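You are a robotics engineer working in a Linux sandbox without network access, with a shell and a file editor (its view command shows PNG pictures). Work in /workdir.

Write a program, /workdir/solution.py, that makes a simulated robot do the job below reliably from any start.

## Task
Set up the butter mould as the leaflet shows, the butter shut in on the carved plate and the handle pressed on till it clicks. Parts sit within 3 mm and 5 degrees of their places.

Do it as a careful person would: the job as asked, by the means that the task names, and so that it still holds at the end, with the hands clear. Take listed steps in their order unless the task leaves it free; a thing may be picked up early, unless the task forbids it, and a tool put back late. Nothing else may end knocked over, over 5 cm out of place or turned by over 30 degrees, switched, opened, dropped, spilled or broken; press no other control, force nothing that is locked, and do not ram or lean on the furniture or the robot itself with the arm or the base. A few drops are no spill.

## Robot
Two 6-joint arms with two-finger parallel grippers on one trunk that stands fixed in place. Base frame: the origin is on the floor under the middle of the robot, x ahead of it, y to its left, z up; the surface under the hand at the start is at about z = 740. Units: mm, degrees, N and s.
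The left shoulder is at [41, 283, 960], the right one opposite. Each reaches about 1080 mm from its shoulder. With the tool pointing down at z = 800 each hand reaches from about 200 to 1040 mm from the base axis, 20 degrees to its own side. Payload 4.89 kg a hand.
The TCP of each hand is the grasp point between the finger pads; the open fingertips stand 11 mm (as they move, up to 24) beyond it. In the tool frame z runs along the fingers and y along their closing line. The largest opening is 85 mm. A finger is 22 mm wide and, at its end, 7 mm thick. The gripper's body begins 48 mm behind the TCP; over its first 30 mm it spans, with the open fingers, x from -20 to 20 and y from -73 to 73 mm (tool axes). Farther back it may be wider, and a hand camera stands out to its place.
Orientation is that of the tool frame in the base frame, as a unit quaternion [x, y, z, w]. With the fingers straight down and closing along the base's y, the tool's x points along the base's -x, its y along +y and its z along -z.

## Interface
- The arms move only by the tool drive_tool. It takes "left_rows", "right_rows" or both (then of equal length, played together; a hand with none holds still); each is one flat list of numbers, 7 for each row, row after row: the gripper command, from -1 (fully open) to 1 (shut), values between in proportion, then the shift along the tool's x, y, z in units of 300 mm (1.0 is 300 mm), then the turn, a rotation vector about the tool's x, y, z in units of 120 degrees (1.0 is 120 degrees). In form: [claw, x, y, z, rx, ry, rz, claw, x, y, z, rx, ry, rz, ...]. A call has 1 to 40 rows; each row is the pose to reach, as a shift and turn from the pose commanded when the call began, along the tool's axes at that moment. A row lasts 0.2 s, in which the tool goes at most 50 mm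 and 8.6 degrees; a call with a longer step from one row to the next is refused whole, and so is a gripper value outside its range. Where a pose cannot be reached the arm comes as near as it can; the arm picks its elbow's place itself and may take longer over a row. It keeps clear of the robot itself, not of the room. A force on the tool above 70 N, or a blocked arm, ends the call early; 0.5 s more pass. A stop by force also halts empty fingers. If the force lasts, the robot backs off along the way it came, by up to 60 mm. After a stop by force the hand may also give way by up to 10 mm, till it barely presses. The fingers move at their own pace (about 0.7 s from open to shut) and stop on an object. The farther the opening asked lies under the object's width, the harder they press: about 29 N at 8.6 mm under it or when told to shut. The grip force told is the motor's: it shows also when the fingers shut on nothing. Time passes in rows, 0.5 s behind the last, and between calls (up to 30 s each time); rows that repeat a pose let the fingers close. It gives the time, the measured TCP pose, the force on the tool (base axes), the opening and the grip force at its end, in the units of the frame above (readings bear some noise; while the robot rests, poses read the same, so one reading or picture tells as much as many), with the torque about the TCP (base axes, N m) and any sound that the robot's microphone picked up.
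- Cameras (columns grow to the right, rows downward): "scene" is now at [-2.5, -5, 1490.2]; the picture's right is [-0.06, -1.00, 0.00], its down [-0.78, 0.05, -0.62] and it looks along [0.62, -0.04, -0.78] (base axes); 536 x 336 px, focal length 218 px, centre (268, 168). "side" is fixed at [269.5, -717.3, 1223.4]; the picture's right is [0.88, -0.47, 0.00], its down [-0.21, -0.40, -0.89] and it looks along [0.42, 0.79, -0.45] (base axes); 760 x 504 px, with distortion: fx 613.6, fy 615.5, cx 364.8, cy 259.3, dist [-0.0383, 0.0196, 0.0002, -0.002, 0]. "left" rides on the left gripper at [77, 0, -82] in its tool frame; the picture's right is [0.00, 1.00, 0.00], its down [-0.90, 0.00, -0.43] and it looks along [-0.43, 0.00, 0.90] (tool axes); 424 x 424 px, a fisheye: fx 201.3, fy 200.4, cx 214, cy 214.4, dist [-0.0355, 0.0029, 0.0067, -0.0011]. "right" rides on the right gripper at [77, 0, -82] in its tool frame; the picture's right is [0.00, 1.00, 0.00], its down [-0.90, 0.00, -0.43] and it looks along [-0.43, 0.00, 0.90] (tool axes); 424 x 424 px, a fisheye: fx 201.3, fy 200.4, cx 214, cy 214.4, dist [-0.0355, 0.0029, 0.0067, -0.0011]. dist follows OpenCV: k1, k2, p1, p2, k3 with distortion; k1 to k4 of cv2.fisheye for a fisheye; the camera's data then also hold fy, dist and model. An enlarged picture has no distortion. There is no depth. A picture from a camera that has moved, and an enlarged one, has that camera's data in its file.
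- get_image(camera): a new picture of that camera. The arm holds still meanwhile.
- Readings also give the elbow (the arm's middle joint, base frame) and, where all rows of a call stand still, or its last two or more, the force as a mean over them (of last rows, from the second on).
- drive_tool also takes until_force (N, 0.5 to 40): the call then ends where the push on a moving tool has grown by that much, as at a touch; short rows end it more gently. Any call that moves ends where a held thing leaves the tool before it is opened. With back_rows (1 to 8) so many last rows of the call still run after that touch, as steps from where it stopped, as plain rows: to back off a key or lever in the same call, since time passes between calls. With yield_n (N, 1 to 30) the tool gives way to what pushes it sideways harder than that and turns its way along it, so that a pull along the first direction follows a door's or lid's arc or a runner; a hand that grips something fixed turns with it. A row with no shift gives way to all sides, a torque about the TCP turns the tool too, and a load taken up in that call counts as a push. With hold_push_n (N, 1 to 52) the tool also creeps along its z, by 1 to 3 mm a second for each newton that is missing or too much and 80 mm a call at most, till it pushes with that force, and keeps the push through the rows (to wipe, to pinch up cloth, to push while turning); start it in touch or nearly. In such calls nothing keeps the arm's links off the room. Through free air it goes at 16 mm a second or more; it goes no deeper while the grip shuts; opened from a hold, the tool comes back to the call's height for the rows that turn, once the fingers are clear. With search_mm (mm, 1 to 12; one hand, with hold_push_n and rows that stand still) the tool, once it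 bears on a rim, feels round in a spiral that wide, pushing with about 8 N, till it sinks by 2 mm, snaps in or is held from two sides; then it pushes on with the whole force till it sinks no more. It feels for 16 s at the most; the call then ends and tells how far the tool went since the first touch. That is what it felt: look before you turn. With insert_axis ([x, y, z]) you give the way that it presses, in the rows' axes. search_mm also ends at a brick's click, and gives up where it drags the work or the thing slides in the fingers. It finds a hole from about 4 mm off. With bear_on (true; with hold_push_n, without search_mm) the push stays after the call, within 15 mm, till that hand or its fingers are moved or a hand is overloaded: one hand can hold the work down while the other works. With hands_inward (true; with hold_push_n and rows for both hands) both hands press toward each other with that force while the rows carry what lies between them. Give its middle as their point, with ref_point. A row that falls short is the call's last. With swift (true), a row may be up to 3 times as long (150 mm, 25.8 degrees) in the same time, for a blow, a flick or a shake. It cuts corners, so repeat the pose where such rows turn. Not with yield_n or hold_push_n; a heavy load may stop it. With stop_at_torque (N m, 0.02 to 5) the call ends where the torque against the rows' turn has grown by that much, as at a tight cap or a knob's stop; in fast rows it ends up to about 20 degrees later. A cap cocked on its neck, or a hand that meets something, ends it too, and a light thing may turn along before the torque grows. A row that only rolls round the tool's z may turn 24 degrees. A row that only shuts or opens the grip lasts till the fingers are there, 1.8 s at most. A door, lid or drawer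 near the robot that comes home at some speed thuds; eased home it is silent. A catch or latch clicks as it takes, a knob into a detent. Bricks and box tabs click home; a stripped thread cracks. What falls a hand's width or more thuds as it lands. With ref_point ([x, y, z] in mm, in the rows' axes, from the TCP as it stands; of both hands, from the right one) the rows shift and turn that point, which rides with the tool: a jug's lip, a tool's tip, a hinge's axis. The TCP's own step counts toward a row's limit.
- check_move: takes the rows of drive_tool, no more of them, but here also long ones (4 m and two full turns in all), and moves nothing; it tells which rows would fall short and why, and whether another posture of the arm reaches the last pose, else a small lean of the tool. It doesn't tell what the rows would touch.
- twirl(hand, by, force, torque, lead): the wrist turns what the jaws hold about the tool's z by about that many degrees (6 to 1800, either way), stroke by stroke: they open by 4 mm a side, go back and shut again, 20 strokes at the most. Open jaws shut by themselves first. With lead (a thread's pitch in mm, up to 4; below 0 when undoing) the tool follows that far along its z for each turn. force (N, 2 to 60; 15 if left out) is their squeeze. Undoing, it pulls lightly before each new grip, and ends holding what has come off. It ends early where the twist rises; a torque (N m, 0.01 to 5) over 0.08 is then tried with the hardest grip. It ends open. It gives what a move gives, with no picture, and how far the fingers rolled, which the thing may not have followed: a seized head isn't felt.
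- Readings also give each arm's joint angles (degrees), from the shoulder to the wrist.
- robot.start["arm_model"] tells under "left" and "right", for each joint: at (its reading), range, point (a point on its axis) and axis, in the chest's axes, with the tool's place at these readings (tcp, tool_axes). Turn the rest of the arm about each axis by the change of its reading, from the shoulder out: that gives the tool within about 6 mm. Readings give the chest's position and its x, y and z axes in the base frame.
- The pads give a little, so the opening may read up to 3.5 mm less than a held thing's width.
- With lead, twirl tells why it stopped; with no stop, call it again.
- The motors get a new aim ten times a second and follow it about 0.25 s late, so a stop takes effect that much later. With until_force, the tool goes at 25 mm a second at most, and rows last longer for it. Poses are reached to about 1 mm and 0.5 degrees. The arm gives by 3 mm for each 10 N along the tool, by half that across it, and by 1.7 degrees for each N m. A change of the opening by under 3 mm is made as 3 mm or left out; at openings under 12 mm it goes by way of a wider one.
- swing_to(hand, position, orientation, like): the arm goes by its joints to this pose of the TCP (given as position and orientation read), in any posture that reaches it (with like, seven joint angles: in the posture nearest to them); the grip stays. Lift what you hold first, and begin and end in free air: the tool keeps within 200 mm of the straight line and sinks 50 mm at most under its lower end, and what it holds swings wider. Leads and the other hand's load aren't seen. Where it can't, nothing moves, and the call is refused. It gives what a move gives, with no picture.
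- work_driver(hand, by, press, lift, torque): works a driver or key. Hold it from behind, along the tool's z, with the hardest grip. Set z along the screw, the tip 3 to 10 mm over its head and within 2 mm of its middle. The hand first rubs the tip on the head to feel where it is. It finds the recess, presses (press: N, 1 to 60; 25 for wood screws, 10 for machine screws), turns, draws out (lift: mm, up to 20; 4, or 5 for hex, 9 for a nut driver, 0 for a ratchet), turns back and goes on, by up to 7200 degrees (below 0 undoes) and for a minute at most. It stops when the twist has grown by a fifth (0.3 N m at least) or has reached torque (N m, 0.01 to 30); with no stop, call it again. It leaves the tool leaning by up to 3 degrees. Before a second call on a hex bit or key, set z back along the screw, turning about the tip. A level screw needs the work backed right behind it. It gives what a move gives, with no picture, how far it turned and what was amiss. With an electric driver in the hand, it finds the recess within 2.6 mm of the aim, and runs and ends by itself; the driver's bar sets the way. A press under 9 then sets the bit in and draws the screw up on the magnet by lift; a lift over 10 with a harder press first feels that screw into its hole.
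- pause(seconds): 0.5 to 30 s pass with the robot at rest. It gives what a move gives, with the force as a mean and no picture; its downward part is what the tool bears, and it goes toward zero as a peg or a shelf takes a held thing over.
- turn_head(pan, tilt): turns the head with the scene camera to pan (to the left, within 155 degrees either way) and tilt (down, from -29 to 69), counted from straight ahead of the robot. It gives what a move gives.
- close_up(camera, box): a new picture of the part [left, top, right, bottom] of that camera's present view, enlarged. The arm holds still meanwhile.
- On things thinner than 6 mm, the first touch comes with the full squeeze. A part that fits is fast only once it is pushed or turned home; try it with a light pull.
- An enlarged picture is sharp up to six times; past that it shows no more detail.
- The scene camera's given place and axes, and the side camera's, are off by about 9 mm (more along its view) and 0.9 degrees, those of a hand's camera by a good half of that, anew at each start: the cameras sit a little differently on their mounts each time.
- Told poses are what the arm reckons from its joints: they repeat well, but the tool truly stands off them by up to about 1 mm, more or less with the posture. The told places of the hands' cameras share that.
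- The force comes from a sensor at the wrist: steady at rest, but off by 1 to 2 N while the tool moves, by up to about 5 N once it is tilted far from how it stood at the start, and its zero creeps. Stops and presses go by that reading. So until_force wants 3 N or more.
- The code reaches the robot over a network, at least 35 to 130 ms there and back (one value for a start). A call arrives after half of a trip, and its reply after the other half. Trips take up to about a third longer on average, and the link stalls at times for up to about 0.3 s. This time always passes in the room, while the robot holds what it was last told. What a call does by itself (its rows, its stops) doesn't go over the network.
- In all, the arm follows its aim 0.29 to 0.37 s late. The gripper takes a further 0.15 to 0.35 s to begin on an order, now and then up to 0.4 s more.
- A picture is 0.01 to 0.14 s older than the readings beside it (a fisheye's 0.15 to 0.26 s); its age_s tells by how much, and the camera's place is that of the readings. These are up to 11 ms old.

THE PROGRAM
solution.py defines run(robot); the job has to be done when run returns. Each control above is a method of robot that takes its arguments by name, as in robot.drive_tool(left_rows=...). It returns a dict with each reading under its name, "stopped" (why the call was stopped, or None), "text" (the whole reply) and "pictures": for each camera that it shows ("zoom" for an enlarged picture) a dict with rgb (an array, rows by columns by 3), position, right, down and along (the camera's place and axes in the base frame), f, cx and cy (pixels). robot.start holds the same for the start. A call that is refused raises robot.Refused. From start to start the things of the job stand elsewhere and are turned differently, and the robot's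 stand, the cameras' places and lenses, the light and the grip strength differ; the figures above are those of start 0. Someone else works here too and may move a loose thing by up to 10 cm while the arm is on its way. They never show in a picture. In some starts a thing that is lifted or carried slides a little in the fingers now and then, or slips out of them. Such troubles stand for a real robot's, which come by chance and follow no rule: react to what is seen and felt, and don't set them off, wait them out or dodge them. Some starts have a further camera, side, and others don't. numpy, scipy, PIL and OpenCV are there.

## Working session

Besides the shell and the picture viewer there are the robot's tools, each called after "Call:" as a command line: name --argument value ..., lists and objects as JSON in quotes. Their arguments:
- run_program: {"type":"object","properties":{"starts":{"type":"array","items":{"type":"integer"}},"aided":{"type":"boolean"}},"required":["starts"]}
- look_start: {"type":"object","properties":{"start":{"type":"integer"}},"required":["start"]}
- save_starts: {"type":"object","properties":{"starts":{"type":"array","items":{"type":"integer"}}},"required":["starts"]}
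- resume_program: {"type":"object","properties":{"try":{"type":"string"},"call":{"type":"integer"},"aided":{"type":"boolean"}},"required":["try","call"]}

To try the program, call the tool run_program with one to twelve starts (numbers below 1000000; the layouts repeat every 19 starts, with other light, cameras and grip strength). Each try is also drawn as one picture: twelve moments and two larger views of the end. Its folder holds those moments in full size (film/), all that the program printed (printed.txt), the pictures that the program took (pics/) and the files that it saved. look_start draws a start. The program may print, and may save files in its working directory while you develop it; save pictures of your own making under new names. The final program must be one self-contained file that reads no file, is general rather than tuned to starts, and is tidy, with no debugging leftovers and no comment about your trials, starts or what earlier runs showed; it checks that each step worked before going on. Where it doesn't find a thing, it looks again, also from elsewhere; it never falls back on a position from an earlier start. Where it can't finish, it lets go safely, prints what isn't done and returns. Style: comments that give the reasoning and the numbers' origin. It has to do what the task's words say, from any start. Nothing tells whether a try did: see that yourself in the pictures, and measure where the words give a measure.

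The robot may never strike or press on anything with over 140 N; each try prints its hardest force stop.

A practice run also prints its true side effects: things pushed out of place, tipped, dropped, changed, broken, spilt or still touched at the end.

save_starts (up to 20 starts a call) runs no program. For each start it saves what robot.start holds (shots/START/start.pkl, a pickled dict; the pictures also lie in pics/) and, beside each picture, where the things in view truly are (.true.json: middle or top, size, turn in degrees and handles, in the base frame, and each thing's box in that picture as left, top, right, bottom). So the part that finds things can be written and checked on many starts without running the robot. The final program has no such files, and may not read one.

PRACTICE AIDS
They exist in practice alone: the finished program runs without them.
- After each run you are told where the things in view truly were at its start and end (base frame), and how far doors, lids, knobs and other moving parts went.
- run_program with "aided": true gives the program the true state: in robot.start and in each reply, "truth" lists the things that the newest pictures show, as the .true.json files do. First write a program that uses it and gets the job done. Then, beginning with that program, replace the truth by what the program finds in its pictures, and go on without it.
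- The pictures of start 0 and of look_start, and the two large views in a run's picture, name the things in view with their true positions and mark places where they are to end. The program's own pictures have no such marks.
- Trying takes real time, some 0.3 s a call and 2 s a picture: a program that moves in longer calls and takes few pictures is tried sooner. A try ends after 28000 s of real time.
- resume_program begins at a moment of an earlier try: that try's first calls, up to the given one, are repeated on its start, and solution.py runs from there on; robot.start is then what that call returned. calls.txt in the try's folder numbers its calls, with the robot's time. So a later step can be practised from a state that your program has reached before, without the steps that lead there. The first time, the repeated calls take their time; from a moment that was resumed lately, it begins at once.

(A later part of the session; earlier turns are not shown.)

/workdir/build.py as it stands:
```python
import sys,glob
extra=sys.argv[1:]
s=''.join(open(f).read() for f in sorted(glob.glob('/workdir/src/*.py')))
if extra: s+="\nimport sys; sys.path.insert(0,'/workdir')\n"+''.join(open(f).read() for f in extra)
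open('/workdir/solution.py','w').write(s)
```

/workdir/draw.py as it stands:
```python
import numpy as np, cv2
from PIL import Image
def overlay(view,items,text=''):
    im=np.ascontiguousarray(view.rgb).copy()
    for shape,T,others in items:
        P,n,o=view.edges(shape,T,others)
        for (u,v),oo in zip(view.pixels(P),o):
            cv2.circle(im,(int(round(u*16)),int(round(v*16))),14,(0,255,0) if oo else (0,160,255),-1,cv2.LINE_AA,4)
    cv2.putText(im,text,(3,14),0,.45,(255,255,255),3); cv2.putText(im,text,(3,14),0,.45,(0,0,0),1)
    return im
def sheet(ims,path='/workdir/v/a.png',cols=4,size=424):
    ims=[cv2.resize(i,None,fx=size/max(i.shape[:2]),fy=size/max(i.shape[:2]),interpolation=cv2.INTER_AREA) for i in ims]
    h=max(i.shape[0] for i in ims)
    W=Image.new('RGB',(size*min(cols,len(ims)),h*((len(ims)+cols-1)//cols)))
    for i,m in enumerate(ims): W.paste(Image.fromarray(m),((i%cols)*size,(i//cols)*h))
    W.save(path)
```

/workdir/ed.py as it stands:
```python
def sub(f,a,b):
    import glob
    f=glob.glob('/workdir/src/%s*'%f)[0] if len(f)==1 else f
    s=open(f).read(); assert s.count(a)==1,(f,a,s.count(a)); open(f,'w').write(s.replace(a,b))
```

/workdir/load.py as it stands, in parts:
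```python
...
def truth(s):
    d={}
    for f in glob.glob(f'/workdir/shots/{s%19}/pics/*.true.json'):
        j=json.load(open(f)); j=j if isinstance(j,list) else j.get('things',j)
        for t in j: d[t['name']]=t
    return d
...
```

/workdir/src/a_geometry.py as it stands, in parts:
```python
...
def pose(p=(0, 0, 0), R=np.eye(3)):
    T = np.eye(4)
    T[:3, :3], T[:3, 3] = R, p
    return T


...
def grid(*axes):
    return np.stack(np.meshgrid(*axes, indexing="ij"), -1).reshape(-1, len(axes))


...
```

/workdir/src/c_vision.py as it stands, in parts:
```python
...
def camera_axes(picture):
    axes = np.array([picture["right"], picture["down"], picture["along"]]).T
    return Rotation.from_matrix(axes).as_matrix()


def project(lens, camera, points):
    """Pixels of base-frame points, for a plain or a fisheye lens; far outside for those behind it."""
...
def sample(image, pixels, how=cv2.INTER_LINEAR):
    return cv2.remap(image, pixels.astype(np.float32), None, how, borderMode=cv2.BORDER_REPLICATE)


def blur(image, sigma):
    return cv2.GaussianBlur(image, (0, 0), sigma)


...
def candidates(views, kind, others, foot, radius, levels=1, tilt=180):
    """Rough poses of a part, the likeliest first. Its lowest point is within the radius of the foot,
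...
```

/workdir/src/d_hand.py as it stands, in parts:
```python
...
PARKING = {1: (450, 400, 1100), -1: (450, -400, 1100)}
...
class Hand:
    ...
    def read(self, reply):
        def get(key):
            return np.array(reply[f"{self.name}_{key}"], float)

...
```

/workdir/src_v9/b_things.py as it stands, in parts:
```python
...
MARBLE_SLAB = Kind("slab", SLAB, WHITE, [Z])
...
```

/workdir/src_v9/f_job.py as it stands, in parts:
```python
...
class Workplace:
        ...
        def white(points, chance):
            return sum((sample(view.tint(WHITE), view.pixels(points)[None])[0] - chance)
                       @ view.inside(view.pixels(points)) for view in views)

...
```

```bash
cd /workdir; ls shots | wc -l; ls shots | tr '\n' ' '; ls shots/2000 shots/2000/pics; du -sh shots/2000; df -h /workdir | tail -1; cat shots/2000/pics/000_right.true.json | head -c 900
```

```text
39
0 1 10 1003 11 12 13 14 15 16 17 18 2 2000 2001 2002 2003 2004 2005 2006 2007 2008 2009 2010 2011 2012 2013 2014 2015 2016 2017 2018 3 4 5 6 7 8 9 shots/2000:
pics
start.pkl

shots/2000/pics:
000_left.json
000_left.png
000_left.true.json
000_right.json
000_right.png
000_right.true.json
000_scene.json
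000_scene.png
000_scene.true.json
000_side.json
000_side.png
000_side.true.json
4.1M	shots/2000
/dev/vda        252G   13G   69G  16% /
{"time_s": 0.0, "things": [{"name": "carved plate", "centre": [658.0, -115.0, 761.0], "size": [90.0, 46.0, 18.0], "yaw": 96.0, "tilt": 0, "foot_top_z": [752.0, 770.0], "box": [191, 200, 233, 222]}, {"name": "long mould side", "centre": [695.0, 300.0, 786.0], "size": [150.0, 10.0, 68.0], "yaw": -90.0, "tilt": 0, "foot_top_z": [752.0, 820.0], "box": [336, 221, 383, 237]}, {"name": "short mould end", "centre": [820.0, 300.0, 780.0], "size": [104.0, 10.0, 56.0], "yaw": -90.0, "tilt": 0, "foot_top_z": [752.0, 808.0], "box": [330, 254, 363, 271]}, {"name": "long mould side", "centre": [755.0, 300.0, 786.0], "size": [150.0, 10.0, 68.0], "yaw": -90.0, "tilt": 0, "foot_top_z": [752.0, 820.0], "box": [330, 237, 377, 256]}, {"name": "short mould end", "centre": [880.0, 300.0, 780.0], "size": [104.0, 10.0, 56.0], "yaw": -90.0, "tilt": 0, "foot_top_z": [752.0, 808.0], "box": [323, 268, 356, 286]}, {"
```

Call:
save_starts --starts '[2019,2020,2021,2022,2023,2024,2025,2026,2027,2028,2029,2030,2031,2032,2033,2034,2035,2036,2037,2038]'

```text
shots/2019: start.pkl, pics/000_scene.true.json, pics/000_right.true.json, pics/000_left.true.json, pics/000_side.true.json
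shots/2020: start.pkl, pics/000_scene.true.json, pics/000_right.true.json, pics/000_left.true.json, pics/000_side.true.json
shots/2021: start.pkl, pics/000_scene.true.json, pics/000_right.true.json, pics/000_left.true.json, pics/000_side.true.json
shots/2022: start.pkl, pics/000_scene.true.json, pics/000_right.true.json, pics/000_left.true.json, pics/000_side.true.json
shots/2023: start.pkl, pics/000_scene.true.json, pics/000_right.true.json, pics/000_left.true.json, pics/000_side.true.json
shots/2024: start.pkl, pics/000_scene.true.json, pics/000_right.true.json, pics/000_left.true.json, pics/000_side.true.json
shots/2025: start.pkl, pics/000_scene.true.json, pics/000_right.true.json, pics/000_left.true.json, pics/000_side.true.json
shots/2026: start.pkl, pics/000_scene.true.json, pics/000_right.true.json, pics/000_left.true.json, pics/000_side.true.json
shots/2027: start.pkl, pics/000_scene.true.json, pics/000_right.true.json, pics/000_left.true.json, pics/000_side.true.json
shots/2028: start.pkl, pics/000_scene.true.json, pics/000_right.true.json, pics/000_left.true.json, pics/000_side.true.json
shots/2029: start.pkl, pics/000_scene.true.json, pics/000_right.true.json, pics/000_left.true.json, pics/000_side.true.json
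shots/2030: start.pkl, pics/000_scene.true.json, pics/000_right.true.json, pics/000_left.true.json, pics/000_side.true.json
shots/2031: start.pkl, pics/000_scene.true.json, pics/000_right.true.json, pics/000_left.true.json, pics/000_side.true.json
shots/2032: start.pkl, pics/000_scene.true.json, pics/000_right.true.json, pics/000_left.true.json, pics/000_side.true.json
shots/2033: start.pkl, pics/000_scene.true.json, pics/000_right.true.json, pics/000_left.true.json, pics/000_side.true.json
shots/2034: start.pkl, pics/000_scene.true.json, pics/000_right.true.json, pics/000_left.true.json, pics/000_side.true.json
shots/2035: start.pkl, pics/000_scene.true.json, pics/000_right.true.json, pics/000_left.true.json, pics/000_side.true.json
shots/2036: start.pkl, pics/000_scene.true.json, pics/000_right.true.json, pics/000_left.true.json, pics/000_side.true.json
shots/2037: start.pkl, pics/000_scene.true.json, pics/000_right.true.json, pics/000_left.true.json, pics/000_side.true.json
shots/2038: start.pkl, pics/000_scene.true.json, pics/000_right.true.json, pics/000_left.true.json, pics/000_side.true.json
```

Call:
save_starts --starts '[2039,2040,2041,2042,2043,2044,2045,2046,2047,2048,2049,2050,2051,2052,2053,2054,2055,2056,2057,2058]'

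```text
shots/2039: start.pkl, pics/000_scene.true.json, pics/000_right.true.json, pics/000_left.true.json, pics/000_side.true.json
shots/2040: start.pkl, pics/000_scene.true.json, pics/000_right.true.json, pics/000_left.true.json, pics/000_side.true.json
shots/2041: start.pkl, pics/000_scene.true.json, pics/000_right.true.json, pics/000_left.true.json, pics/000_side.true.json
shots/2042: start.pkl, pics/000_scene.true.json, pics/000_right.true.json, pics/000_left.true.json, pics/000_side.true.json
shots/2043: start.pkl, pics/000_scene.true.json, pics/000_right.true.json, pics/000_left.true.json, pics/000_side.true.json
shots/2044: start.pkl, pics/000_scene.true.json, pics/000_right.true.json, pics/000_left.true.json, pics/000_side.true.json
shots/2045: start.pkl, pics/000_scene.true.json, pics/000_right.true.json, pics/000_left.true.json, pics/000_side.true.json
shots/2046: start.pkl, pics/000_scene.true.json, pics/000_right.true.json, pics/000_left.true.json, pics/000_side.true.json
shots/2047: start.pkl, pics/000_scene.true.json, pics/000_right.true.json, pics/000_left.true.json, pics/000_side.true.json
shots/2048: start.pkl, pics/000_scene.true.json, pics/000_right.true.json, pics/000_left.true.json, pics/000_side.true.json
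shots/2049: start.pkl, pics/000_scene.true.json, pics/000_right.true.json, pics/000_left.true.json, pics/000_side.true.json
shots/2050: start.pkl, pics/000_scene.true.json, pics/000_right.true.json, pics/000_left.true.json, pics/000_side.true.json
shots/2051: start.pkl, pics/000_scene.true.json, pics/000_right.true.json, pics/000_left.true.json, pics/000_side.true.json
shots/2052: start.pkl, pics/000_scene.true.json, pics/000_right.true.json, pics/000_left.true.json, pics/000_side.true.json
shots/2053: start.pkl, pics/000_scene.true.json, pics/000_right.true.json, pics/000_left.true.json, pics/000_side.true.json
shots/2054: start.pkl, pics/000_scene.true.json, pics/000_right.true.json, pics/000_left.true.json, pics/000_side.true.json
shots/2055: start.pkl, pics/000_scene.true.json, pics/000_right.true.json, pics/000_left.true.json, pics/000_side.true.json
shots/2056: start.pkl, pics/000_scene.true.json, pics/000_right.true.json, pics/000_left.true.json, pics/000_side.true.json
shots/2057: start.pkl, pics/000_scene.true.json, pics/000_right.true.json, pics/000_left.true.json, pics/000_side.true.json
shots/2058: start.pkl, pics/000_scene.true.json, pics/000_right.true.json, pics/000_left.true.json, pics/000_side.true.json
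```

Call:
save_starts --starts '[2059,2060,2061,2062,2063,2064,2065,2066,2067,2068,2069,2070,2071,2072,2073,2074,2075,2076,2077,2078]'

```text
shots/2059: start.pkl, pics/000_scene.true.json, pics/000_right.true.json, pics/000_left.true.json, pics/000_side.true.json
shots/2060: start.pkl, pics/000_scene.true.json, pics/000_right.true.json, pics/000_left.true.json, pics/000_side.true.json
shots/2061: start.pkl, pics/000_scene.true.json, pics/000_right.true.json, pics/000_left.true.json, pics/000_side.true.json
shots/2062: start.pkl, pics/000_scene.true.json, pics/000_right.true.json, pics/000_left.true.json, pics/000_side.true.json
shots/2063: start.pkl, pics/000_scene.true.json, pics/000_right.true.json, pics/000_left.true.json, pics/000_side.true.json
shots/2064: start.pkl, pics/000_scene.true.json, pics/000_right.true.json, pics/000_left.true.json, pics/000_side.true.json
shots/2065: start.pkl, pics/000_scene.true.json, pics/000_right.true.json, pics/000_left.true.json, pics/000_side.true.json
shots/2066: start.pkl, pics/000_scene.true.json, pics/000_right.true.json, pics/000_left.true.json, pics/000_side.true.json
shots/2067: start.pkl, pics/000_scene.true.json, pics/000_right.true.json, pics/000_left.true.json, pics/000_side.true.json
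shots/2068: start.pkl, pics/000_scene.true.json, pics/000_right.true.json, pics/000_left.true.json, pics/000_side.true.json
shots/2069: start.pkl, pics/000_scene.true.json, pics/000_right.true.json, pics/000_left.true.json, pics/000_side.true.json
shots/2070: start.pkl, pics/000_scene.true.json, pics/000_right.true.json, pics/000_left.true.json, pics/000_side.true.json
shots/2071: start.pkl, pics/000_scene.true.json, pics/000_right.true.json, pics/000_left.true.json, pics/000_side.true.json
shots/2072: start.pkl, pics/000_scene.true.json, pics/000_right.true.json, pics/000_left.true.json, pics/000_side.true.json
shots/2073: start.pkl, pics/000_scene.true.json, pics/000_right.true.json, pics/000_left.true.json, pics/000_side.true.json
shots/2074: start.pkl, pics/000_scene.true.json, pics/000_right.true.json, pics/000_left.true.json, pics/000_side.true.json
shots/2075: start.pkl, pics/000_scene.true.json, pics/000_right.true.json, pics/000_left.true.json, pics/000_side.true.json
shots/2076: start.pkl, pics/000_scene.true.json, pics/000_right.true.json, pics/000_left.true.json, pics/000_side.true.json
shots/2077: start.pkl, pics/000_scene.true.json, pics/000_right.true.json, pics/000_left.true.json, pics/000_side.true.json
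shots/2078: start.pkl, pics/000_scene.true.json, pics/000_right.true.json, pics/000_left.true.json, pics/000_side.true.json
```

Call:
save_starts --starts '[2079,2080,2081,2082,2083,2084,2085,2086,2087,2088,2089,2090,2091,2092,2093,2094,2095,2096,2097,2098]'

```text
shots/2079: start.pkl, pics/000_scene.true.json, pics/000_right.true.json, pics/000_left.true.json, pics/000_side.true.json
shots/2080: start.pkl, pics/000_scene.true.json, pics/000_right.true.json, pics/000_left.true.json, pics/000_side.true.json
shots/2081: start.pkl, pics/000_scene.true.json, pics/000_right.true.json, pics/000_left.true.json, pics/000_side.true.json
shots/2082: start.pkl, pics/000_scene.true.json, pics/000_right.true.json, pics/000_left.true.json, pics/000_side.true.json
shots/2083: start.pkl, pics/000_scene.true.json, pics/000_right.true.json, pics/000_left.true.json, pics/000_side.true.json
shots/2084: start.pkl, pics/000_scene.true.json, pics/000_right.true.json, pics/000_left.true.json, pics/000_side.true.json
shots/2085: start.pkl, pics/000_scene.true.json, pics/000_right.true.json, pics/000_left.true.json, pics/000_side.true.json
shots/2086: start.pkl, pics/000_scene.true.json, pics/000_right.true.json, pics/000_left.true.json, pics/000_side.true.json
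shots/2087: start.pkl, pics/000_scene.true.json, pics/000_right.true.json, pics/000_left.true.json, pics/000_side.true.json
shots/2088: start.pkl, pics/000_scene.true.json, pics/000_right.true.json, pics/000_left.true.json, pics/000_side.true.json
shots/2089: start.pkl, pics/000_scene.true.json, pics/000_right.true.json, pics/000_left.true.json, pics/000_side.true.json
shots/2090: start.pkl, pics/000_scene.true.json, pics/000_right.true.json, pics/000_left.true.json, pics/000_side.true.json
shots/2091: start.pkl, pics/000_scene.true.json, pics/000_right.true.json, pics/000_left.true.json, pics/000_side.true.json
shots/2092: start.pkl, pics/000_scene.true.json, pics/000_right.true.json, pics/000_left.true.json, pics/000_side.true.json
shots/2093: start.pkl, pics/000_scene.true.json, pics/000_right.true.json, pics/000_left.true.json, pics/000_side.true.json
shots/2094: start.pkl, pics/000_scene.true.json, pics/000_right.true.json, pics/000_left.true.json, pics/000_side.true.json
shots/2095: start.pkl, pics/000_scene.true.json, pics/000_right.true.json, pics/000_left.true.json, pics/000_side.true.json
shots/2096: start.pkl, pics/000_scene.true.json, pics/000_right.true.json, pics/000_left.true.json, pics/000_side.true.json
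shots/2097: start.pkl, pics/000_scene.true.json, pics/000_right.true.json, pics/000_left.true.json, pics/000_side.true.json
shots/2098: start.pkl, pics/000_scene.true.json, pics/000_right.true.json, pics/000_left.true.json, pics/000_side.true.json
```

Call:
save_starts --starts '[2099,2100,2101,2102,2103,2104,2105,2106,2107,2108,2109,2110,2111,2112,2113,2114,2115,2116,2117,2118]'

```text
shots/2099: start.pkl, pics/000_scene.true.json, pics/000_right.true.json, pics/000_left.true.json, pics/000_side.true.json
shots/2100: start.pkl, pics/000_scene.true.json, pics/000_right.true.json, pics/000_left.true.json, pics/000_side.true.json
shots/2101: start.pkl, pics/000_scene.true.json, pics/000_right.true.json, pics/000_left.true.json, pics/000_side.true.json
shots/2102: start.pkl, pics/000_scene.true.json, pics/000_right.true.json, pics/000_left.true.json, pics/000_side.true.json
shots/2103: start.pkl, pics/000_scene.true.json, pics/000_right.true.json, pics/000_left.true.json, pics/000_side.true.json
shots/2104: start.pkl, pics/000_scene.true.json, pics/000_right.true.json, pics/000_left.true.json, pics/000_side.true.json
shots/2105: start.pkl, pics/000_scene.true.json, pics/000_right.true.json, pics/000_left.true.json, pics/000_side.true.json
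shots/2106: start.pkl, pics/000_scene.true.json, pics/000_right.true.json, pics/000_left.true.json, pics/000_side.true.json
shots/2107: start.pkl, pics/000_scene.true.json, pics/000_right.true.json, pics/000_left.true.json, pics/000_side.true.json
shots/2108: start.pkl, pics/000_scene.true.json, pics/000_right.true.json, pics/000_left.true.json, pics/000_side.true.json
shots/2109: start.pkl, pics/000_scene.true.json, pics/000_right.true.json, pics/000_left.true.json, pics/000_side.true.json
shots/2110: start.pkl, pics/000_scene.true.json, pics/000_right.true.json, pics/000_left.true.json, pics/000_side.true.json
shots/2111: start.pkl, pics/000_scene.true.json, pics/000_right.true.json, pics/000_left.true.json, pics/000_side.true.json
shots/2112: start.pkl, pics/000_scene.true.json, pics/000_right.true.json, pics/000_left.true.json, pics/000_side.true.json
shots/2113: start.pkl, pics/000_scene.true.json, pics/000_right.true.json, pics/000_left.true.json, pics/000_side.true.json
shots/2114: start.pkl, pics/000_scene.true.json, pics/000_right.true.json, pics/000_left.true.json, pics/000_side.true.json
shots/2115: start.pkl, pics/000_scene.true.json, pics/000_right.true.json, pics/000_left.true.json, pics/000_side.true.json
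shots/2116: start.pkl, pics/000_scene.true.json, pics/000_right.true.json, pics/000_left.true.json, pics/000_side.true.json
shots/2117: start.pkl, pics/000_scene.true.json, pics/000_right.true.json, pics/000_left.true.json, pics/000_side.true.json
shots/2118: start.pkl, pics/000_scene.true.json, pics/000_right.true.json, pics/000_left.true.json, pics/000_side.true.json
```

Call:
save_starts --starts '[2119,2120,2121,2122,2123,2124,2125,2126,2127,2128,2129,2130,2131,2132,2133,2134,2135,2136,2137,2138]'

```text
shots/2119: start.pkl, pics/000_scene.true.json, pics/000_right.true.json, pics/000_left.true.json, pics/000_side.true.json
shots/2120: start.pkl, pics/000_scene.true.json, pics/000_right.true.json, pics/000_left.true.json, pics/000_side.true.json
shots/2121: start.pkl, pics/000_scene.true.json, pics/000_right.true.json, pics/000_left.true.json, pics/000_side.true.json
shots/2122: start.pkl, pics/000_scene.true.json, pics/000_right.true.json, pics/000_left.true.json, pics/000_side.true.json
shots/2123: start.pkl, pics/000_scene.true.json, pics/000_right.true.json, pics/000_left.true.json, pics/000_side.true.json
shots/2124: start.pkl, pics/000_scene.true.json, pics/000_right.true.json, pics/000_left.true.json, pics/000_side.true.json
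shots/2125: start.pkl, pics/000_scene.true.json, pics/000_right.true.json, pics/000_left.true.json, pics/000_side.true.json
shots/2126: start.pkl, pics/000_scene.true.json, pics/000_right.true.json, pics/000_left.true.json, pics/000_side.true.json
shots/2127: start.pkl, pics/000_scene.true.json, pics/000_right.true.json, pics/000_left.true.json, pics/000_side.true.json
shots/2128: start.pkl, pics/000_scene.true.json, pics/000_right.true.json, pics/000_left.true.json, pics/000_side.true.json
shots/2129: start.pkl, pics/000_scene.true.json, pics/000_right.true.json, pics/000_left.true.json, pics/000_side.true.json
shots/2130: start.pkl, pics/000_scene.true.json, pics/000_right.true.json, pics/000_left.true.json, pics/000_side.true.json
shots/2131: start.pkl, pics/000_scene.true.json, pics/000_right.true.json, pics/000_left.true.json, pics/000_side.true.json
shots/2132: start.pkl, pics/000_scene.true.json, pics/000_right.true.json, pics/000_left.true.json, pics/000_side.true.json
shots/2133: start.pkl, pics/000_scene.true.json, pics/000_right.true.json, pics/000_left.true.json, pics/000_side.true.json
shots/2134: start.pkl, pics/000_scene.true.json, pics/000_right.true.json, pics/000_left.true.json, pics/000_side.true.json
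shots/2135: start.pkl, pics/000_scene.true.json, pics/000_right.true.json, pics/000_left.true.json, pics/000_side.true.json
shots/2136: start.pkl, pics/000_scene.true.json, pics/000_right.true.json, pics/000_left.true.json, pics/000_side.true.json
shots/2137: start.pkl, pics/000_scene.true.json, pics/000_right.true.json, pics/000_left.true.json, pics/000_side.true.json
shots/2138: start.pkl, pics/000_scene.true.json, pics/000_right.true.json, pics/000_left.true.json, pics/000_side.true.json
```

Call:
save_starts --starts '[2139,2140,2141,2142,2143,2144,2145,2146,2147,2148,2149,2150,2151,2152,2153,2154,2155,2156,2157,2158]'

```text
shots/2139: start.pkl, pics/000_scene.true.json, pics/000_right.true.json, pics/000_left.true.json, pics/000_side.true.json
shots/2140: start.pkl, pics/000_scene.true.json, pics/000_right.true.json, pics/000_left.true.json, pics/000_side.true.json
shots/2141: start.pkl, pics/000_scene.true.json, pics/000_right.true.json, pics/000_left.true.json, pics/000_side.true.json
shots/2142: start.pkl, pics/000_scene.true.json, pics/000_right.true.json, pics/000_left.true.json, pics/000_side.true.json
shots/2143: start.pkl, pics/000_scene.true.json, pics/000_right.true.json, pics/000_left.true.json, pics/000_side.true.json
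shots/2144: start.pkl, pics/000_scene.true.json, pics/000_right.true.json, pics/000_left.true.json, pics/000_side.true.json
shots/2145: start.pkl, pics/000_scene.true.json, pics/000_right.true.json, pics/000_left.true.json, pics/000_side.true.json
shots/2146: start.pkl, pics/000_scene.true.json, pics/000_right.true.json, pics/000_left.true.json, pics/000_side.true.json
shots/2147: start.pkl, pics/000_scene.true.json, pics/000_right.true.json, pics/000_left.true.json, pics/000_side.true.json
shots/2148: start.pkl, pics/000_scene.true.json, pics/000_right.true.json, pics/000_left.true.json, pics/000_side.true.json
shots/2149: start.pkl, pics/000_scene.true.json, pics/000_right.true.json, pics/000_left.true.json, pics/000_side.true.json
shots/2150: start.pkl, pics/000_scene.true.json, pics/000_right.true.json, pics/000_left.true.json, pics/000_side.true.json
shots/2151: start.pkl, pics/000_scene.true.json, pics/000_right.true.json, pics/000_left.true.json, pics/000_side.true.json
shots/2152: start.pkl, pics/000_scene.true.json, pics/000_right.true.json, pics/000_left.true.json, pics/000_side.true.json
shots/2153: start.pkl, pics/000_scene.true.json, pics/000_right.true.json, pics/000_left.true.json, pics/000_side.true.json
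shots/2154: start.pkl, pics/000_scene.true.json, pics/000_right.true.json, pics/000_left.true.json, pics/000_side.true.json
shots/2155: start.pkl, pics/000_scene.true.json, pics/000_right.true.json, pics/000_left.true.json, pics/000_side.true.json
shots/2156: start.pkl, pics/000_scene.true.json, pics/000_right.true.json, pics/000_left.true.json, pics/000_side.true.json
shots/2157: start.pkl, pics/000_scene.true.json, pics/000_right.true.json, pics/000_left.true.json, pics/000_side.true.json
shots/2158: start.pkl, pics/000_scene.true.json, pics/000_right.true.json, pics/000_left.true.json, pics/000_side.true.json
```

Call:
save_starts --starts '[2159,2160,2161,2162,2163,2164,2165,2166,2167,2168,2169,2170,2171,2172,2173,2174,2175,2176,2177,2178]'

```text
shots/2159: start.pkl, pics/000_scene.true.json, pics/000_right.true.json, pics/000_left.true.json, pics/000_side.true.json
shots/2160: start.pkl, pics/000_scene.true.json, pics/000_right.true.json, pics/000_left.true.json, pics/000_side.true.json
shots/2161: start.pkl, pics/000_scene.true.json, pics/000_right.true.json, pics/000_left.true.json, pics/000_side.true.json
shots/2162: start.pkl, pics/000_scene.true.json, pics/000_right.true.json, pics/000_left.true.json, pics/000_side.true.json
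shots/2163: start.pkl, pics/000_scene.true.json, pics/000_right.true.json, pics/000_left.true.json, pics/000_side.true.json
shots/2164: start.pkl, pics/000_scene.true.json, pics/000_right.true.json, pics/000_left.true.json, pics/000_side.true.json
shots/2165: start.pkl, pics/000_scene.true.json, pics/000_right.true.json, pics/000_left.true.json, pics/000_side.true.json
shots/2166: start.pkl, pics/000_scene.true.json, pics/000_right.true.json, pics/000_left.true.json, pics/000_side.true.json
shots/2167: start.pkl, pics/000_scene.true.json, pics/000_right.true.json, pics/000_left.true.json, pics/000_side.true.json
shots/2168: start.pkl, pics/000_scene.true.json, pics/000_right.true.json, pics/000_left.true.json, pics/000_side.true.json
shots/2169: start.pkl, pics/000_scene.true.json, pics/000_right.true.json, pics/000_left.true.json, pics/000_side.true.json
shots/2170: start.pkl, pics/000_scene.true.json, pics/000_right.true.json, pics/000_left.true.json, pics/000_side.true.json
shots/2171: start.pkl, pics/000_scene.true.json, pics/000_right.true.json, pics/000_left.true.json, pics/000_side.true.json
shots/2172: start.pkl, pics/000_scene.true.json, pics/000_right.true.json, pics/000_left.true.json, pics/000_side.true.json
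shots/2173: start.pkl, pics/000_scene.true.json, pics/000_right.true.json, pics/000_left.true.json, pics/000_side.true.json
shots/2174: start.pkl, pics/000_scene.true.json, pics/000_right.true.json, pics/000_left.true.json, pics/000_side.true.json
shots/2175: start.pkl, pics/000_scene.true.json, pics/000_right.true.json, pics/000_left.true.json, pics/000_side.true.json
shots/2176: start.pkl, pics/000_scene.true.json, pics/000_right.true.json, pics/000_left.true.json, pics/000_side.true.json
shots/2177: start.pkl, pics/000_scene.true.json, pics/000_right.true.json, pics/000_left.true.json, pics/000_side.true.json
shots/2178: start.pkl, pics/000_scene.true.json, pics/000_right.true.json, pics/000_left.true.json, pics/000_side.true.json
```

Call:
save_starts --starts '[2179,2180,2181,2182,2183,2184,2185,2186,2187,2188,2189,2190,2191,2192,2193,2194,2195,2196,2197,2198]'

```text
shots/2179: start.pkl, pics/000_scene.true.json, pics/000_right.true.json, pics/000_left.true.json, pics/000_side.true.json
shots/2180: start.pkl, pics/000_scene.true.json, pics/000_right.true.json, pics/000_left.true.json, pics/000_side.true.json
shots/2181: start.pkl, pics/000_scene.true.json, pics/000_right.true.json, pics/000_left.true.json, pics/000_side.true.json
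shots/2182: start.pkl, pics/000_scene.true.json, pics/000_right.true.json, pics/000_left.true.json, pics/000_side.true.json
shots/2183: start.pkl, pics/000_scene.true.json, pics/000_right.true.json, pics/000_left.true.json, pics/000_side.true.json
shots/2184: start.pkl, pics/000_scene.true.json, pics/000_right.true.json, pics/000_left.true.json, pics/000_side.true.json
shots/2185: start.pkl, pics/000_scene.true.json, pics/000_right.true.json, pics/000_left.true.json, pics/000_side.true.json
shots/2186: start.pkl, pics/000_scene.true.json, pics/000_right.true.json, pics/000_left.true.json, pics/000_side.true.json
shots/2187: start.pkl, pics/000_scene.true.json, pics/000_right.true.json, pics/000_left.true.json, pics/000_side.true.json
shots/2188: start.pkl, pics/000_scene.true.json, pics/000_right.true.json, pics/000_left.true.json, pics/000_side.true.json
shots/2189: start.pkl, pics/000_scene.true.json, pics/000_right.true.json, pics/000_left.true.json, pics/000_side.true.json
shots/2190: start.pkl, pics/000_scene.true.json, pics/000_right.true.json, pics/000_left.true.json, pics/000_side.true.json
shots/2191: start.pkl, pics/000_scene.true.json, pics/000_right.true.json, pics/000_left.true.json, pics/000_side.true.json
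shots/2192: start.pkl, pics/000_scene.true.json, pics/000_right.true.json, pics/000_left.true.json, pics/000_side.true.json
shots/2193: start.pkl, pics/000_scene.true.json, pics/000_right.true.json, pics/000_left.true.json, pics/000_side.true.json
shots/2194: start.pkl, pics/000_scene.true.json, pics/000_right.true.json, pics/000_left.true.json, pics/000_side.true.json
shots/2195: start.pkl, pics/000_scene.true.json, pics/000_right.true.json, pics/000_left.true.json, pics/000_side.true.json
shots/2196: start.pkl, pics/000_scene.true.json, pics/000_right.true.json, pics/000_left.true.json, pics/000_side.true.json
shots/2197: start.pkl, pics/000_scene.true.json, pics/000_right.true.json, pics/000_left.true.json, pics/000_side.true.json
shots/2198: start.pkl, pics/000_scene.true.json, pics/000_right.true.json, pics/000_left.true.json, pics/000_side.true.json
```

```bash
cd /workdir; cat > t53.py <<'EOF'
exec(open('load.py').read())
import os
rows=[]
for s in sorted(map(int,os.listdir('shots'))):
    st=pickle.load(open(f'shots/{s}/start.pkl','rb')); tr=truth(s); c=np.array(tr['grooved marble slab']['centre'])+13*Z
    row=dict(s=s,chest=st['chest position'],axes=st['chest axes'],L=st['left_position'],R=st['right_position'],head=st.get('head pan, tilt'))
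    # same layout?
    d={}
    for f in glob.glob(f'shots/{s}/pics/*.true.json'):
        for t in json.load(open(f))['things']: d[t['name']]=t
    row['dev']=max(np.abs(np.array(d[k]['centre'])-tr[k]['centre']).max() for k in d if k in tr and 'mould side' not in k and 'mould end' not in k)
    row['leaflet']=d.get('butter mould leaflet')
    for cam in ('left','right','scene'):
        p=st['pictures'][cam]; cp=pose(p['position'],camera_axes(p))
        pts=c+grid((-46,-15,15,46),np.arange(-70,71,10),(0,))
        px=project(p,cp,pts); v=sample(p['rgb'],px[None])[0].astype(float)
        v=v[np.argsort(v.sum(1))[len(v)//2:]]
        g=p['rgb'].astype(np.float32).mean(2)
        hp=g-blur(g,1.0); m=g>30
        noise=np.median(np.abs(hp[m&(np.abs(blur(g,1.5)-blur(g,3))<0.7)]))*1.48
        sharp=np.percentile(np.abs(blur(g,.7)-blur(g,1.4))[m],99)/np.percentile(np.abs(blur(g,2)-blur(g,4))[m],99)
        row[cam]=np.r_[np.median(v,0),noise,sharp,(p['rgb'].max(2)>=254)[m].mean()]
    rows.append(row)
pickle.dump(rows,open('/tmp/rows.pkl','wb'))
S=np.array([r['s'] for r in rows])
print('dev',max(r['dev'] for r in rows))
for k in ('chest','L','R'): a=np.array([r[k] for r in rows]); print(k,a.min(0),a.max(0))
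for cam in ('left','right','scene'):
    a=np.array([r[cam] for r in rows])
    for n,x in (('G',a[:,1]),('r-g',np.log(a[:,0]/a[:,1])),('b-g',np.log(a[:,2]/a[:,1])),('noise',a[:,3]),('sharp',a[:,4]),('sat',a[:,5])):
        o=np.argsort(x); print(cam,n,np.percentile(x,[0,2,10,50,90,98,100]).round(2),S[o[:4]],S[o[-4:]],'1003:',x[S==1003].round(2))
EOF
python3 t53.py
```

```text
dev 1.0
chest [ -0.3  -0.2 959.6] [  0.3   0.3 960.4]
L [376.1 126.4 997.3] [ 712.5  631.1 1106.3]
R [ 498.6 -416.4  997.8] [ 716.6  -90.5 1105.5]
left G [111.5  154.76 180.4  205.   237.5  251.46 255.  ] [2104 2032    3 2122] [2063 2187 2123 2154] 1003: [199.]
left r-g [-0.09 -0.04 -0.02  0.02  0.05  0.09  0.11] [2120    3 2148 2178] [2192 2066 2155 2103] 1003: [0.02]
left b-g [-0.09 -0.07 -0.05 -0.01  0.03  0.05  0.11] [2066 2108 2015 2165] [2121    3 2111 2120] 1003: [-0.04]
left noise [0.63 0.65 0.76 1.12 1.64 1.91 2.  ] [2053 2052 2188   18] [   1 2010 2064 2103] 1003: [1.69]
left sharp [0.47 0.49 0.52 0.64 0.74 0.78 0.81] [2059 2135 2196 2039] [2034 2057 2080 2045] 1003: [0.71]
left sat [0.   0.   0.   0.   0.   0.02 0.26] [0 1 2 3] [2107 2104 2187 2154] 1003: [0.]
right G [146.5  158.36 177.5  203.   235.2  249.56 255.  ] [2021 2165 2180 2032] [2111 2190 2001 2079] 1003: [208.5]
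right r-g [-0.25 -0.03 -0.02  0.02  0.06  0.07  0.12] [1003 2135 2138 2008] [   4 2175 2116 2058] 1003: [-0.25]
right b-g [-0.09 -0.07 -0.05 -0.01  0.02  0.05  0.13] [2184 2015 2166   16] [2135 2036 2072 1003] 1003: [0.13]
right noise [0.65 0.69 0.78 1.18 1.71 1.94 2.13] [2116 2175 2022 2168] [2008 2132 2173 2195] 1003: [0.89]
right sharp [0.47 0.49 0.54 0.67 0.77 0.82 0.85] [2165    5 2038 2175] [2075 2171 2169 2093] 1003: [0.63]
right sat [0.   0.   0.   0.   0.   0.02 0.05] [1 2 3 7] [2050 2079 2190 2065] 1003: [0.]
scene G [136.   158.58 185.5  226.5  254.2  255.   255.  ] [2122 2056 2171 2027] [2138 2170 2176 2173] 1003: [255.]
scene r-g [-0.09 -0.05 -0.02  0.    0.03  0.06  0.09] [   9 2153 2044 2030] [2068 2122 2025 2037] 1003: [0.]
scene b-g [-0.09 -0.06 -0.03 -0.    0.02  0.05  0.07] [2025 2145 2165 2123] [2036 2008 2044 2188] 1003: [0.]
scene noise [0.69 0.71 0.8  1.22 1.91 2.15 2.21] [2116 2195 2096 2174] [2079 2055   16 2066] 1003: [1.37]
scene sharp [0.75 0.76 0.8  0.92 0.99 1.01 1.03] [2061 2179   13 2145] [2083 2009 2166 2006] 1003: [0.83]
scene sat [0.   0.   0.   0.   0.04 0.07 0.31] [   0 2004 2001 2002] [2107 2050 1003 2138] 1003: [0.14]
```

```bash
cd /workdir; python3 - <<'EOF'
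from load import *
L=[(2104,'left'),(2154,'left'),(2187,'left'),(2120,'left'),(2058,'right'),(2065,'right'),(2021,'right'),(2103,'left'),(2138,'scene'),(2122,'scene'),(2050,'scene'),(2107,'scene')]
ims=[]
for s,c in L:
    im=np.array(Image.open(f'shots/{s}/pics/000_{c}.png').convert('RGB')); cv2.putText(im,f'{s} {c}',(3,20),0,.7,(255,0,0),2); ims.append(im)
sheet(ims,cols=4)
EOF
```

```text
(no output)
```

View /workdir/v/a.png

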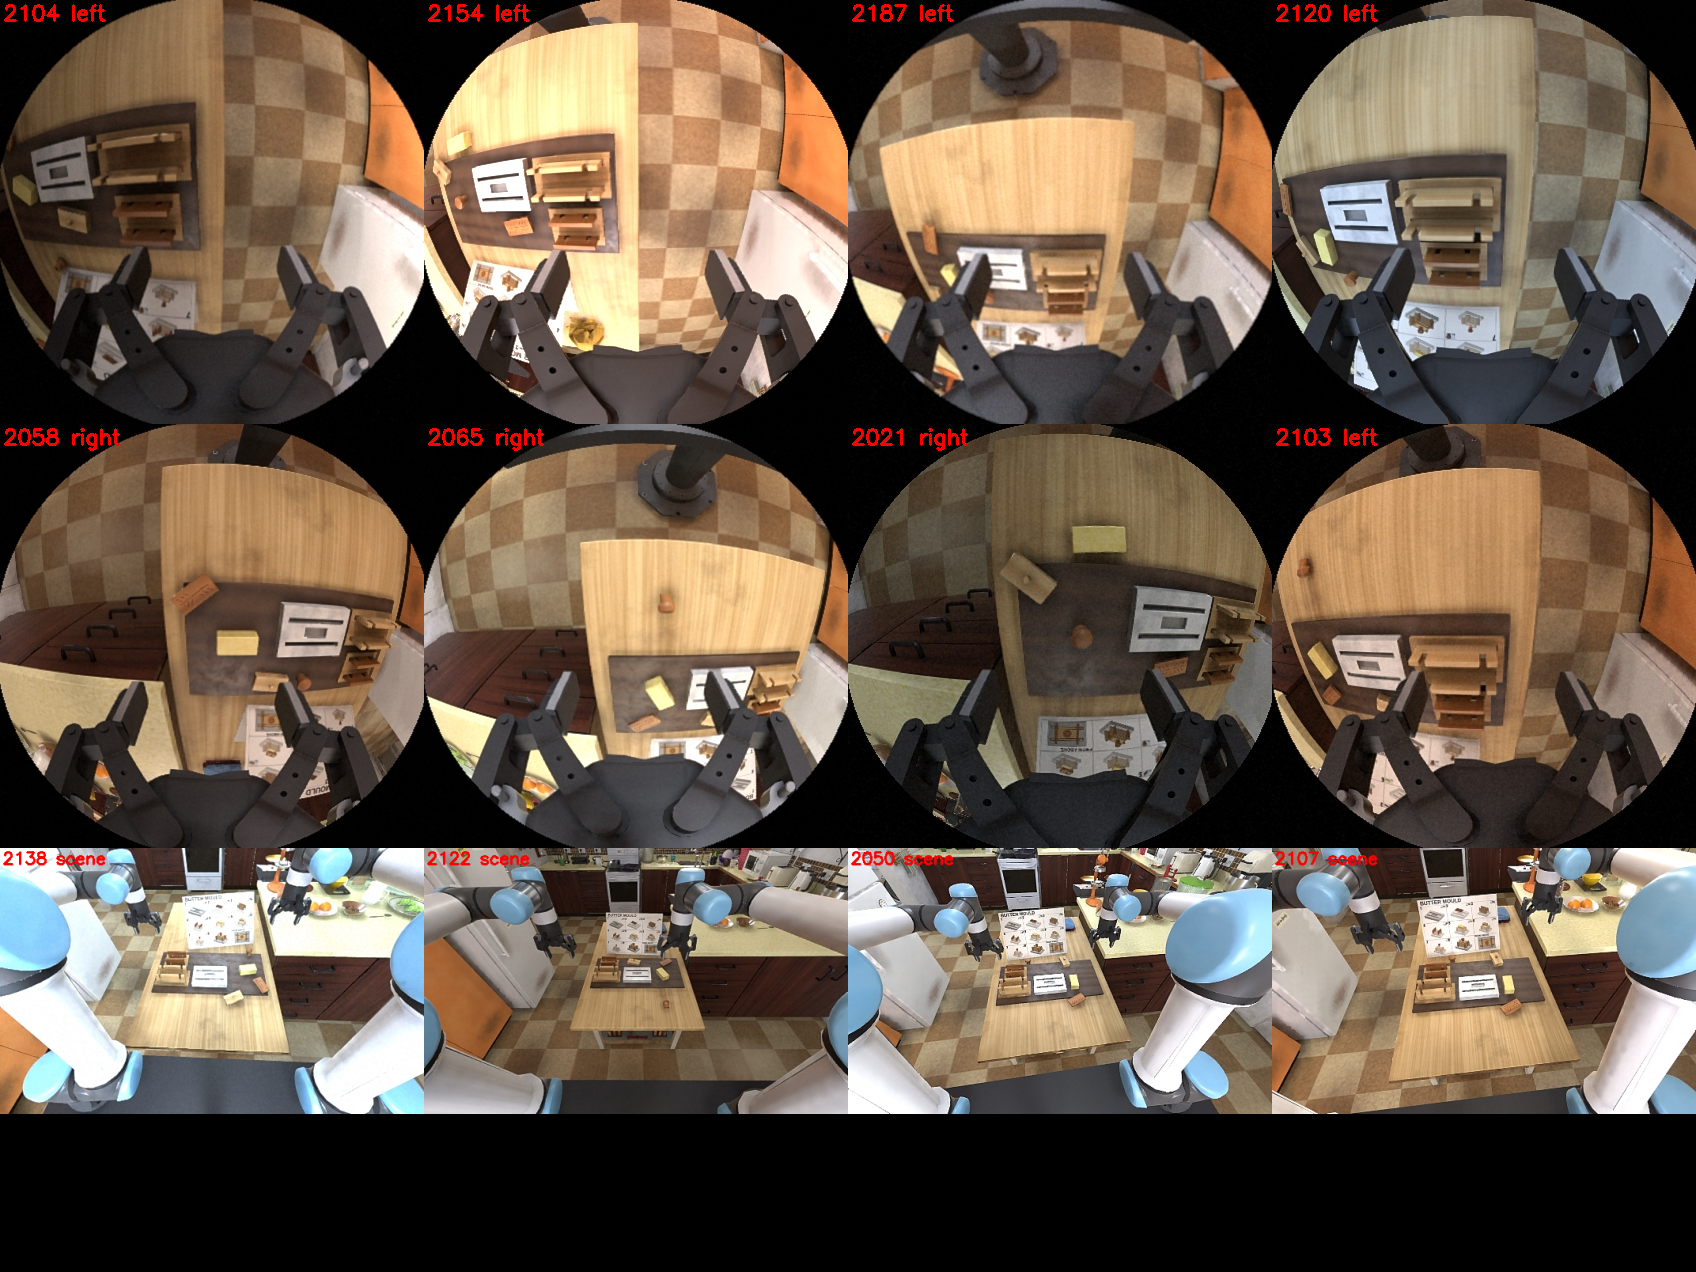

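```bash
cd /workdir; PYTHONPATH=. python3 - <<'EOF'
from ed import sub
sub('c','''        self.white = np.percentile(self.rgb, 98) if white is None else white
''','''        self.white = whitest(self.rgb) if white is None else white
''')
sub('c','''class View:
''','''def whitest(rgb):
    """What a camera takes for white. Slab or leaflet fill over 3 % of a picture, and all else is dark in one channel."""
    colours = rgb[::3, ::3].reshape(-1, 3)
    return np.median(colours[colours.min(1) >= np.percentile(colours.min(1), 97)], 0)


class View:
''')
EOF
cat > t54.py <<'EOF'
exec(open('load.py').read())
import os
S=sorted(map(int,os.listdir('shots')))[int(sys.argv[1])::2]
for s in S:
    st=pickle.load(open(f'shots/{s}/start.pkl','rb')); tr=truth(s); c=np.array(tr['grooved marble slab']['centre'])+13*Z
    p=st['pictures']['scene']; out=[]
    for w in (None,np.percentile(p['rgb'],98)):
        v=View(p,pose(p['position'],camera_axes(p)),white=w)
        T=next(candidates([v], MARBLE_SLAB, (), np.array([650, 0, 752]), 450, tilt=0))
        out.append(np.linalg.norm((T[:3,3]-c)[:2]).round())
    print(s,out,whitest(p['rgb']),flush=True)
EOF
(timeout 570 python3 t54.py 0 > /tmp/a.txt 2>&1 & timeout 570 python3 t54.py 1 > /tmp/b.txt 2>&1; wait); cat /tmp/a.txt /tmp/b.txt | sed 's/np.float64//g; s/[][(),]/ /g' | awk '{n++; if($2>45||$3>45) print} END{print n}'
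```

```text
2116   48.0    48.0    230. 229. 230. 
2132   55.0    55.0    228. 231. 241. 
2035   49.0    49.0    211.  216.  232.5 
2077   49.0    49.0    254. 255. 255. 
2091   49.0    49.0    241. 245. 249. 
219
```

```bash
cd /workdir; awk 'length>120{print FILENAME": "FNR": "length}' src/*.py; PYTHONPATH=. python3 - <<'EOF'
from ed import sub
sub('c','''"""What a camera takes for white. Slab or leaflet fill over 3 % of a picture, and all else is dark in one channel."""''','''"""What a camera takes for white: the slab fills over 3 % of a picture, and wood and butter lack blue."""''')
EOF
python3 build.py devrun.py
```

```text
src/c_vision.py: 47: 121
```

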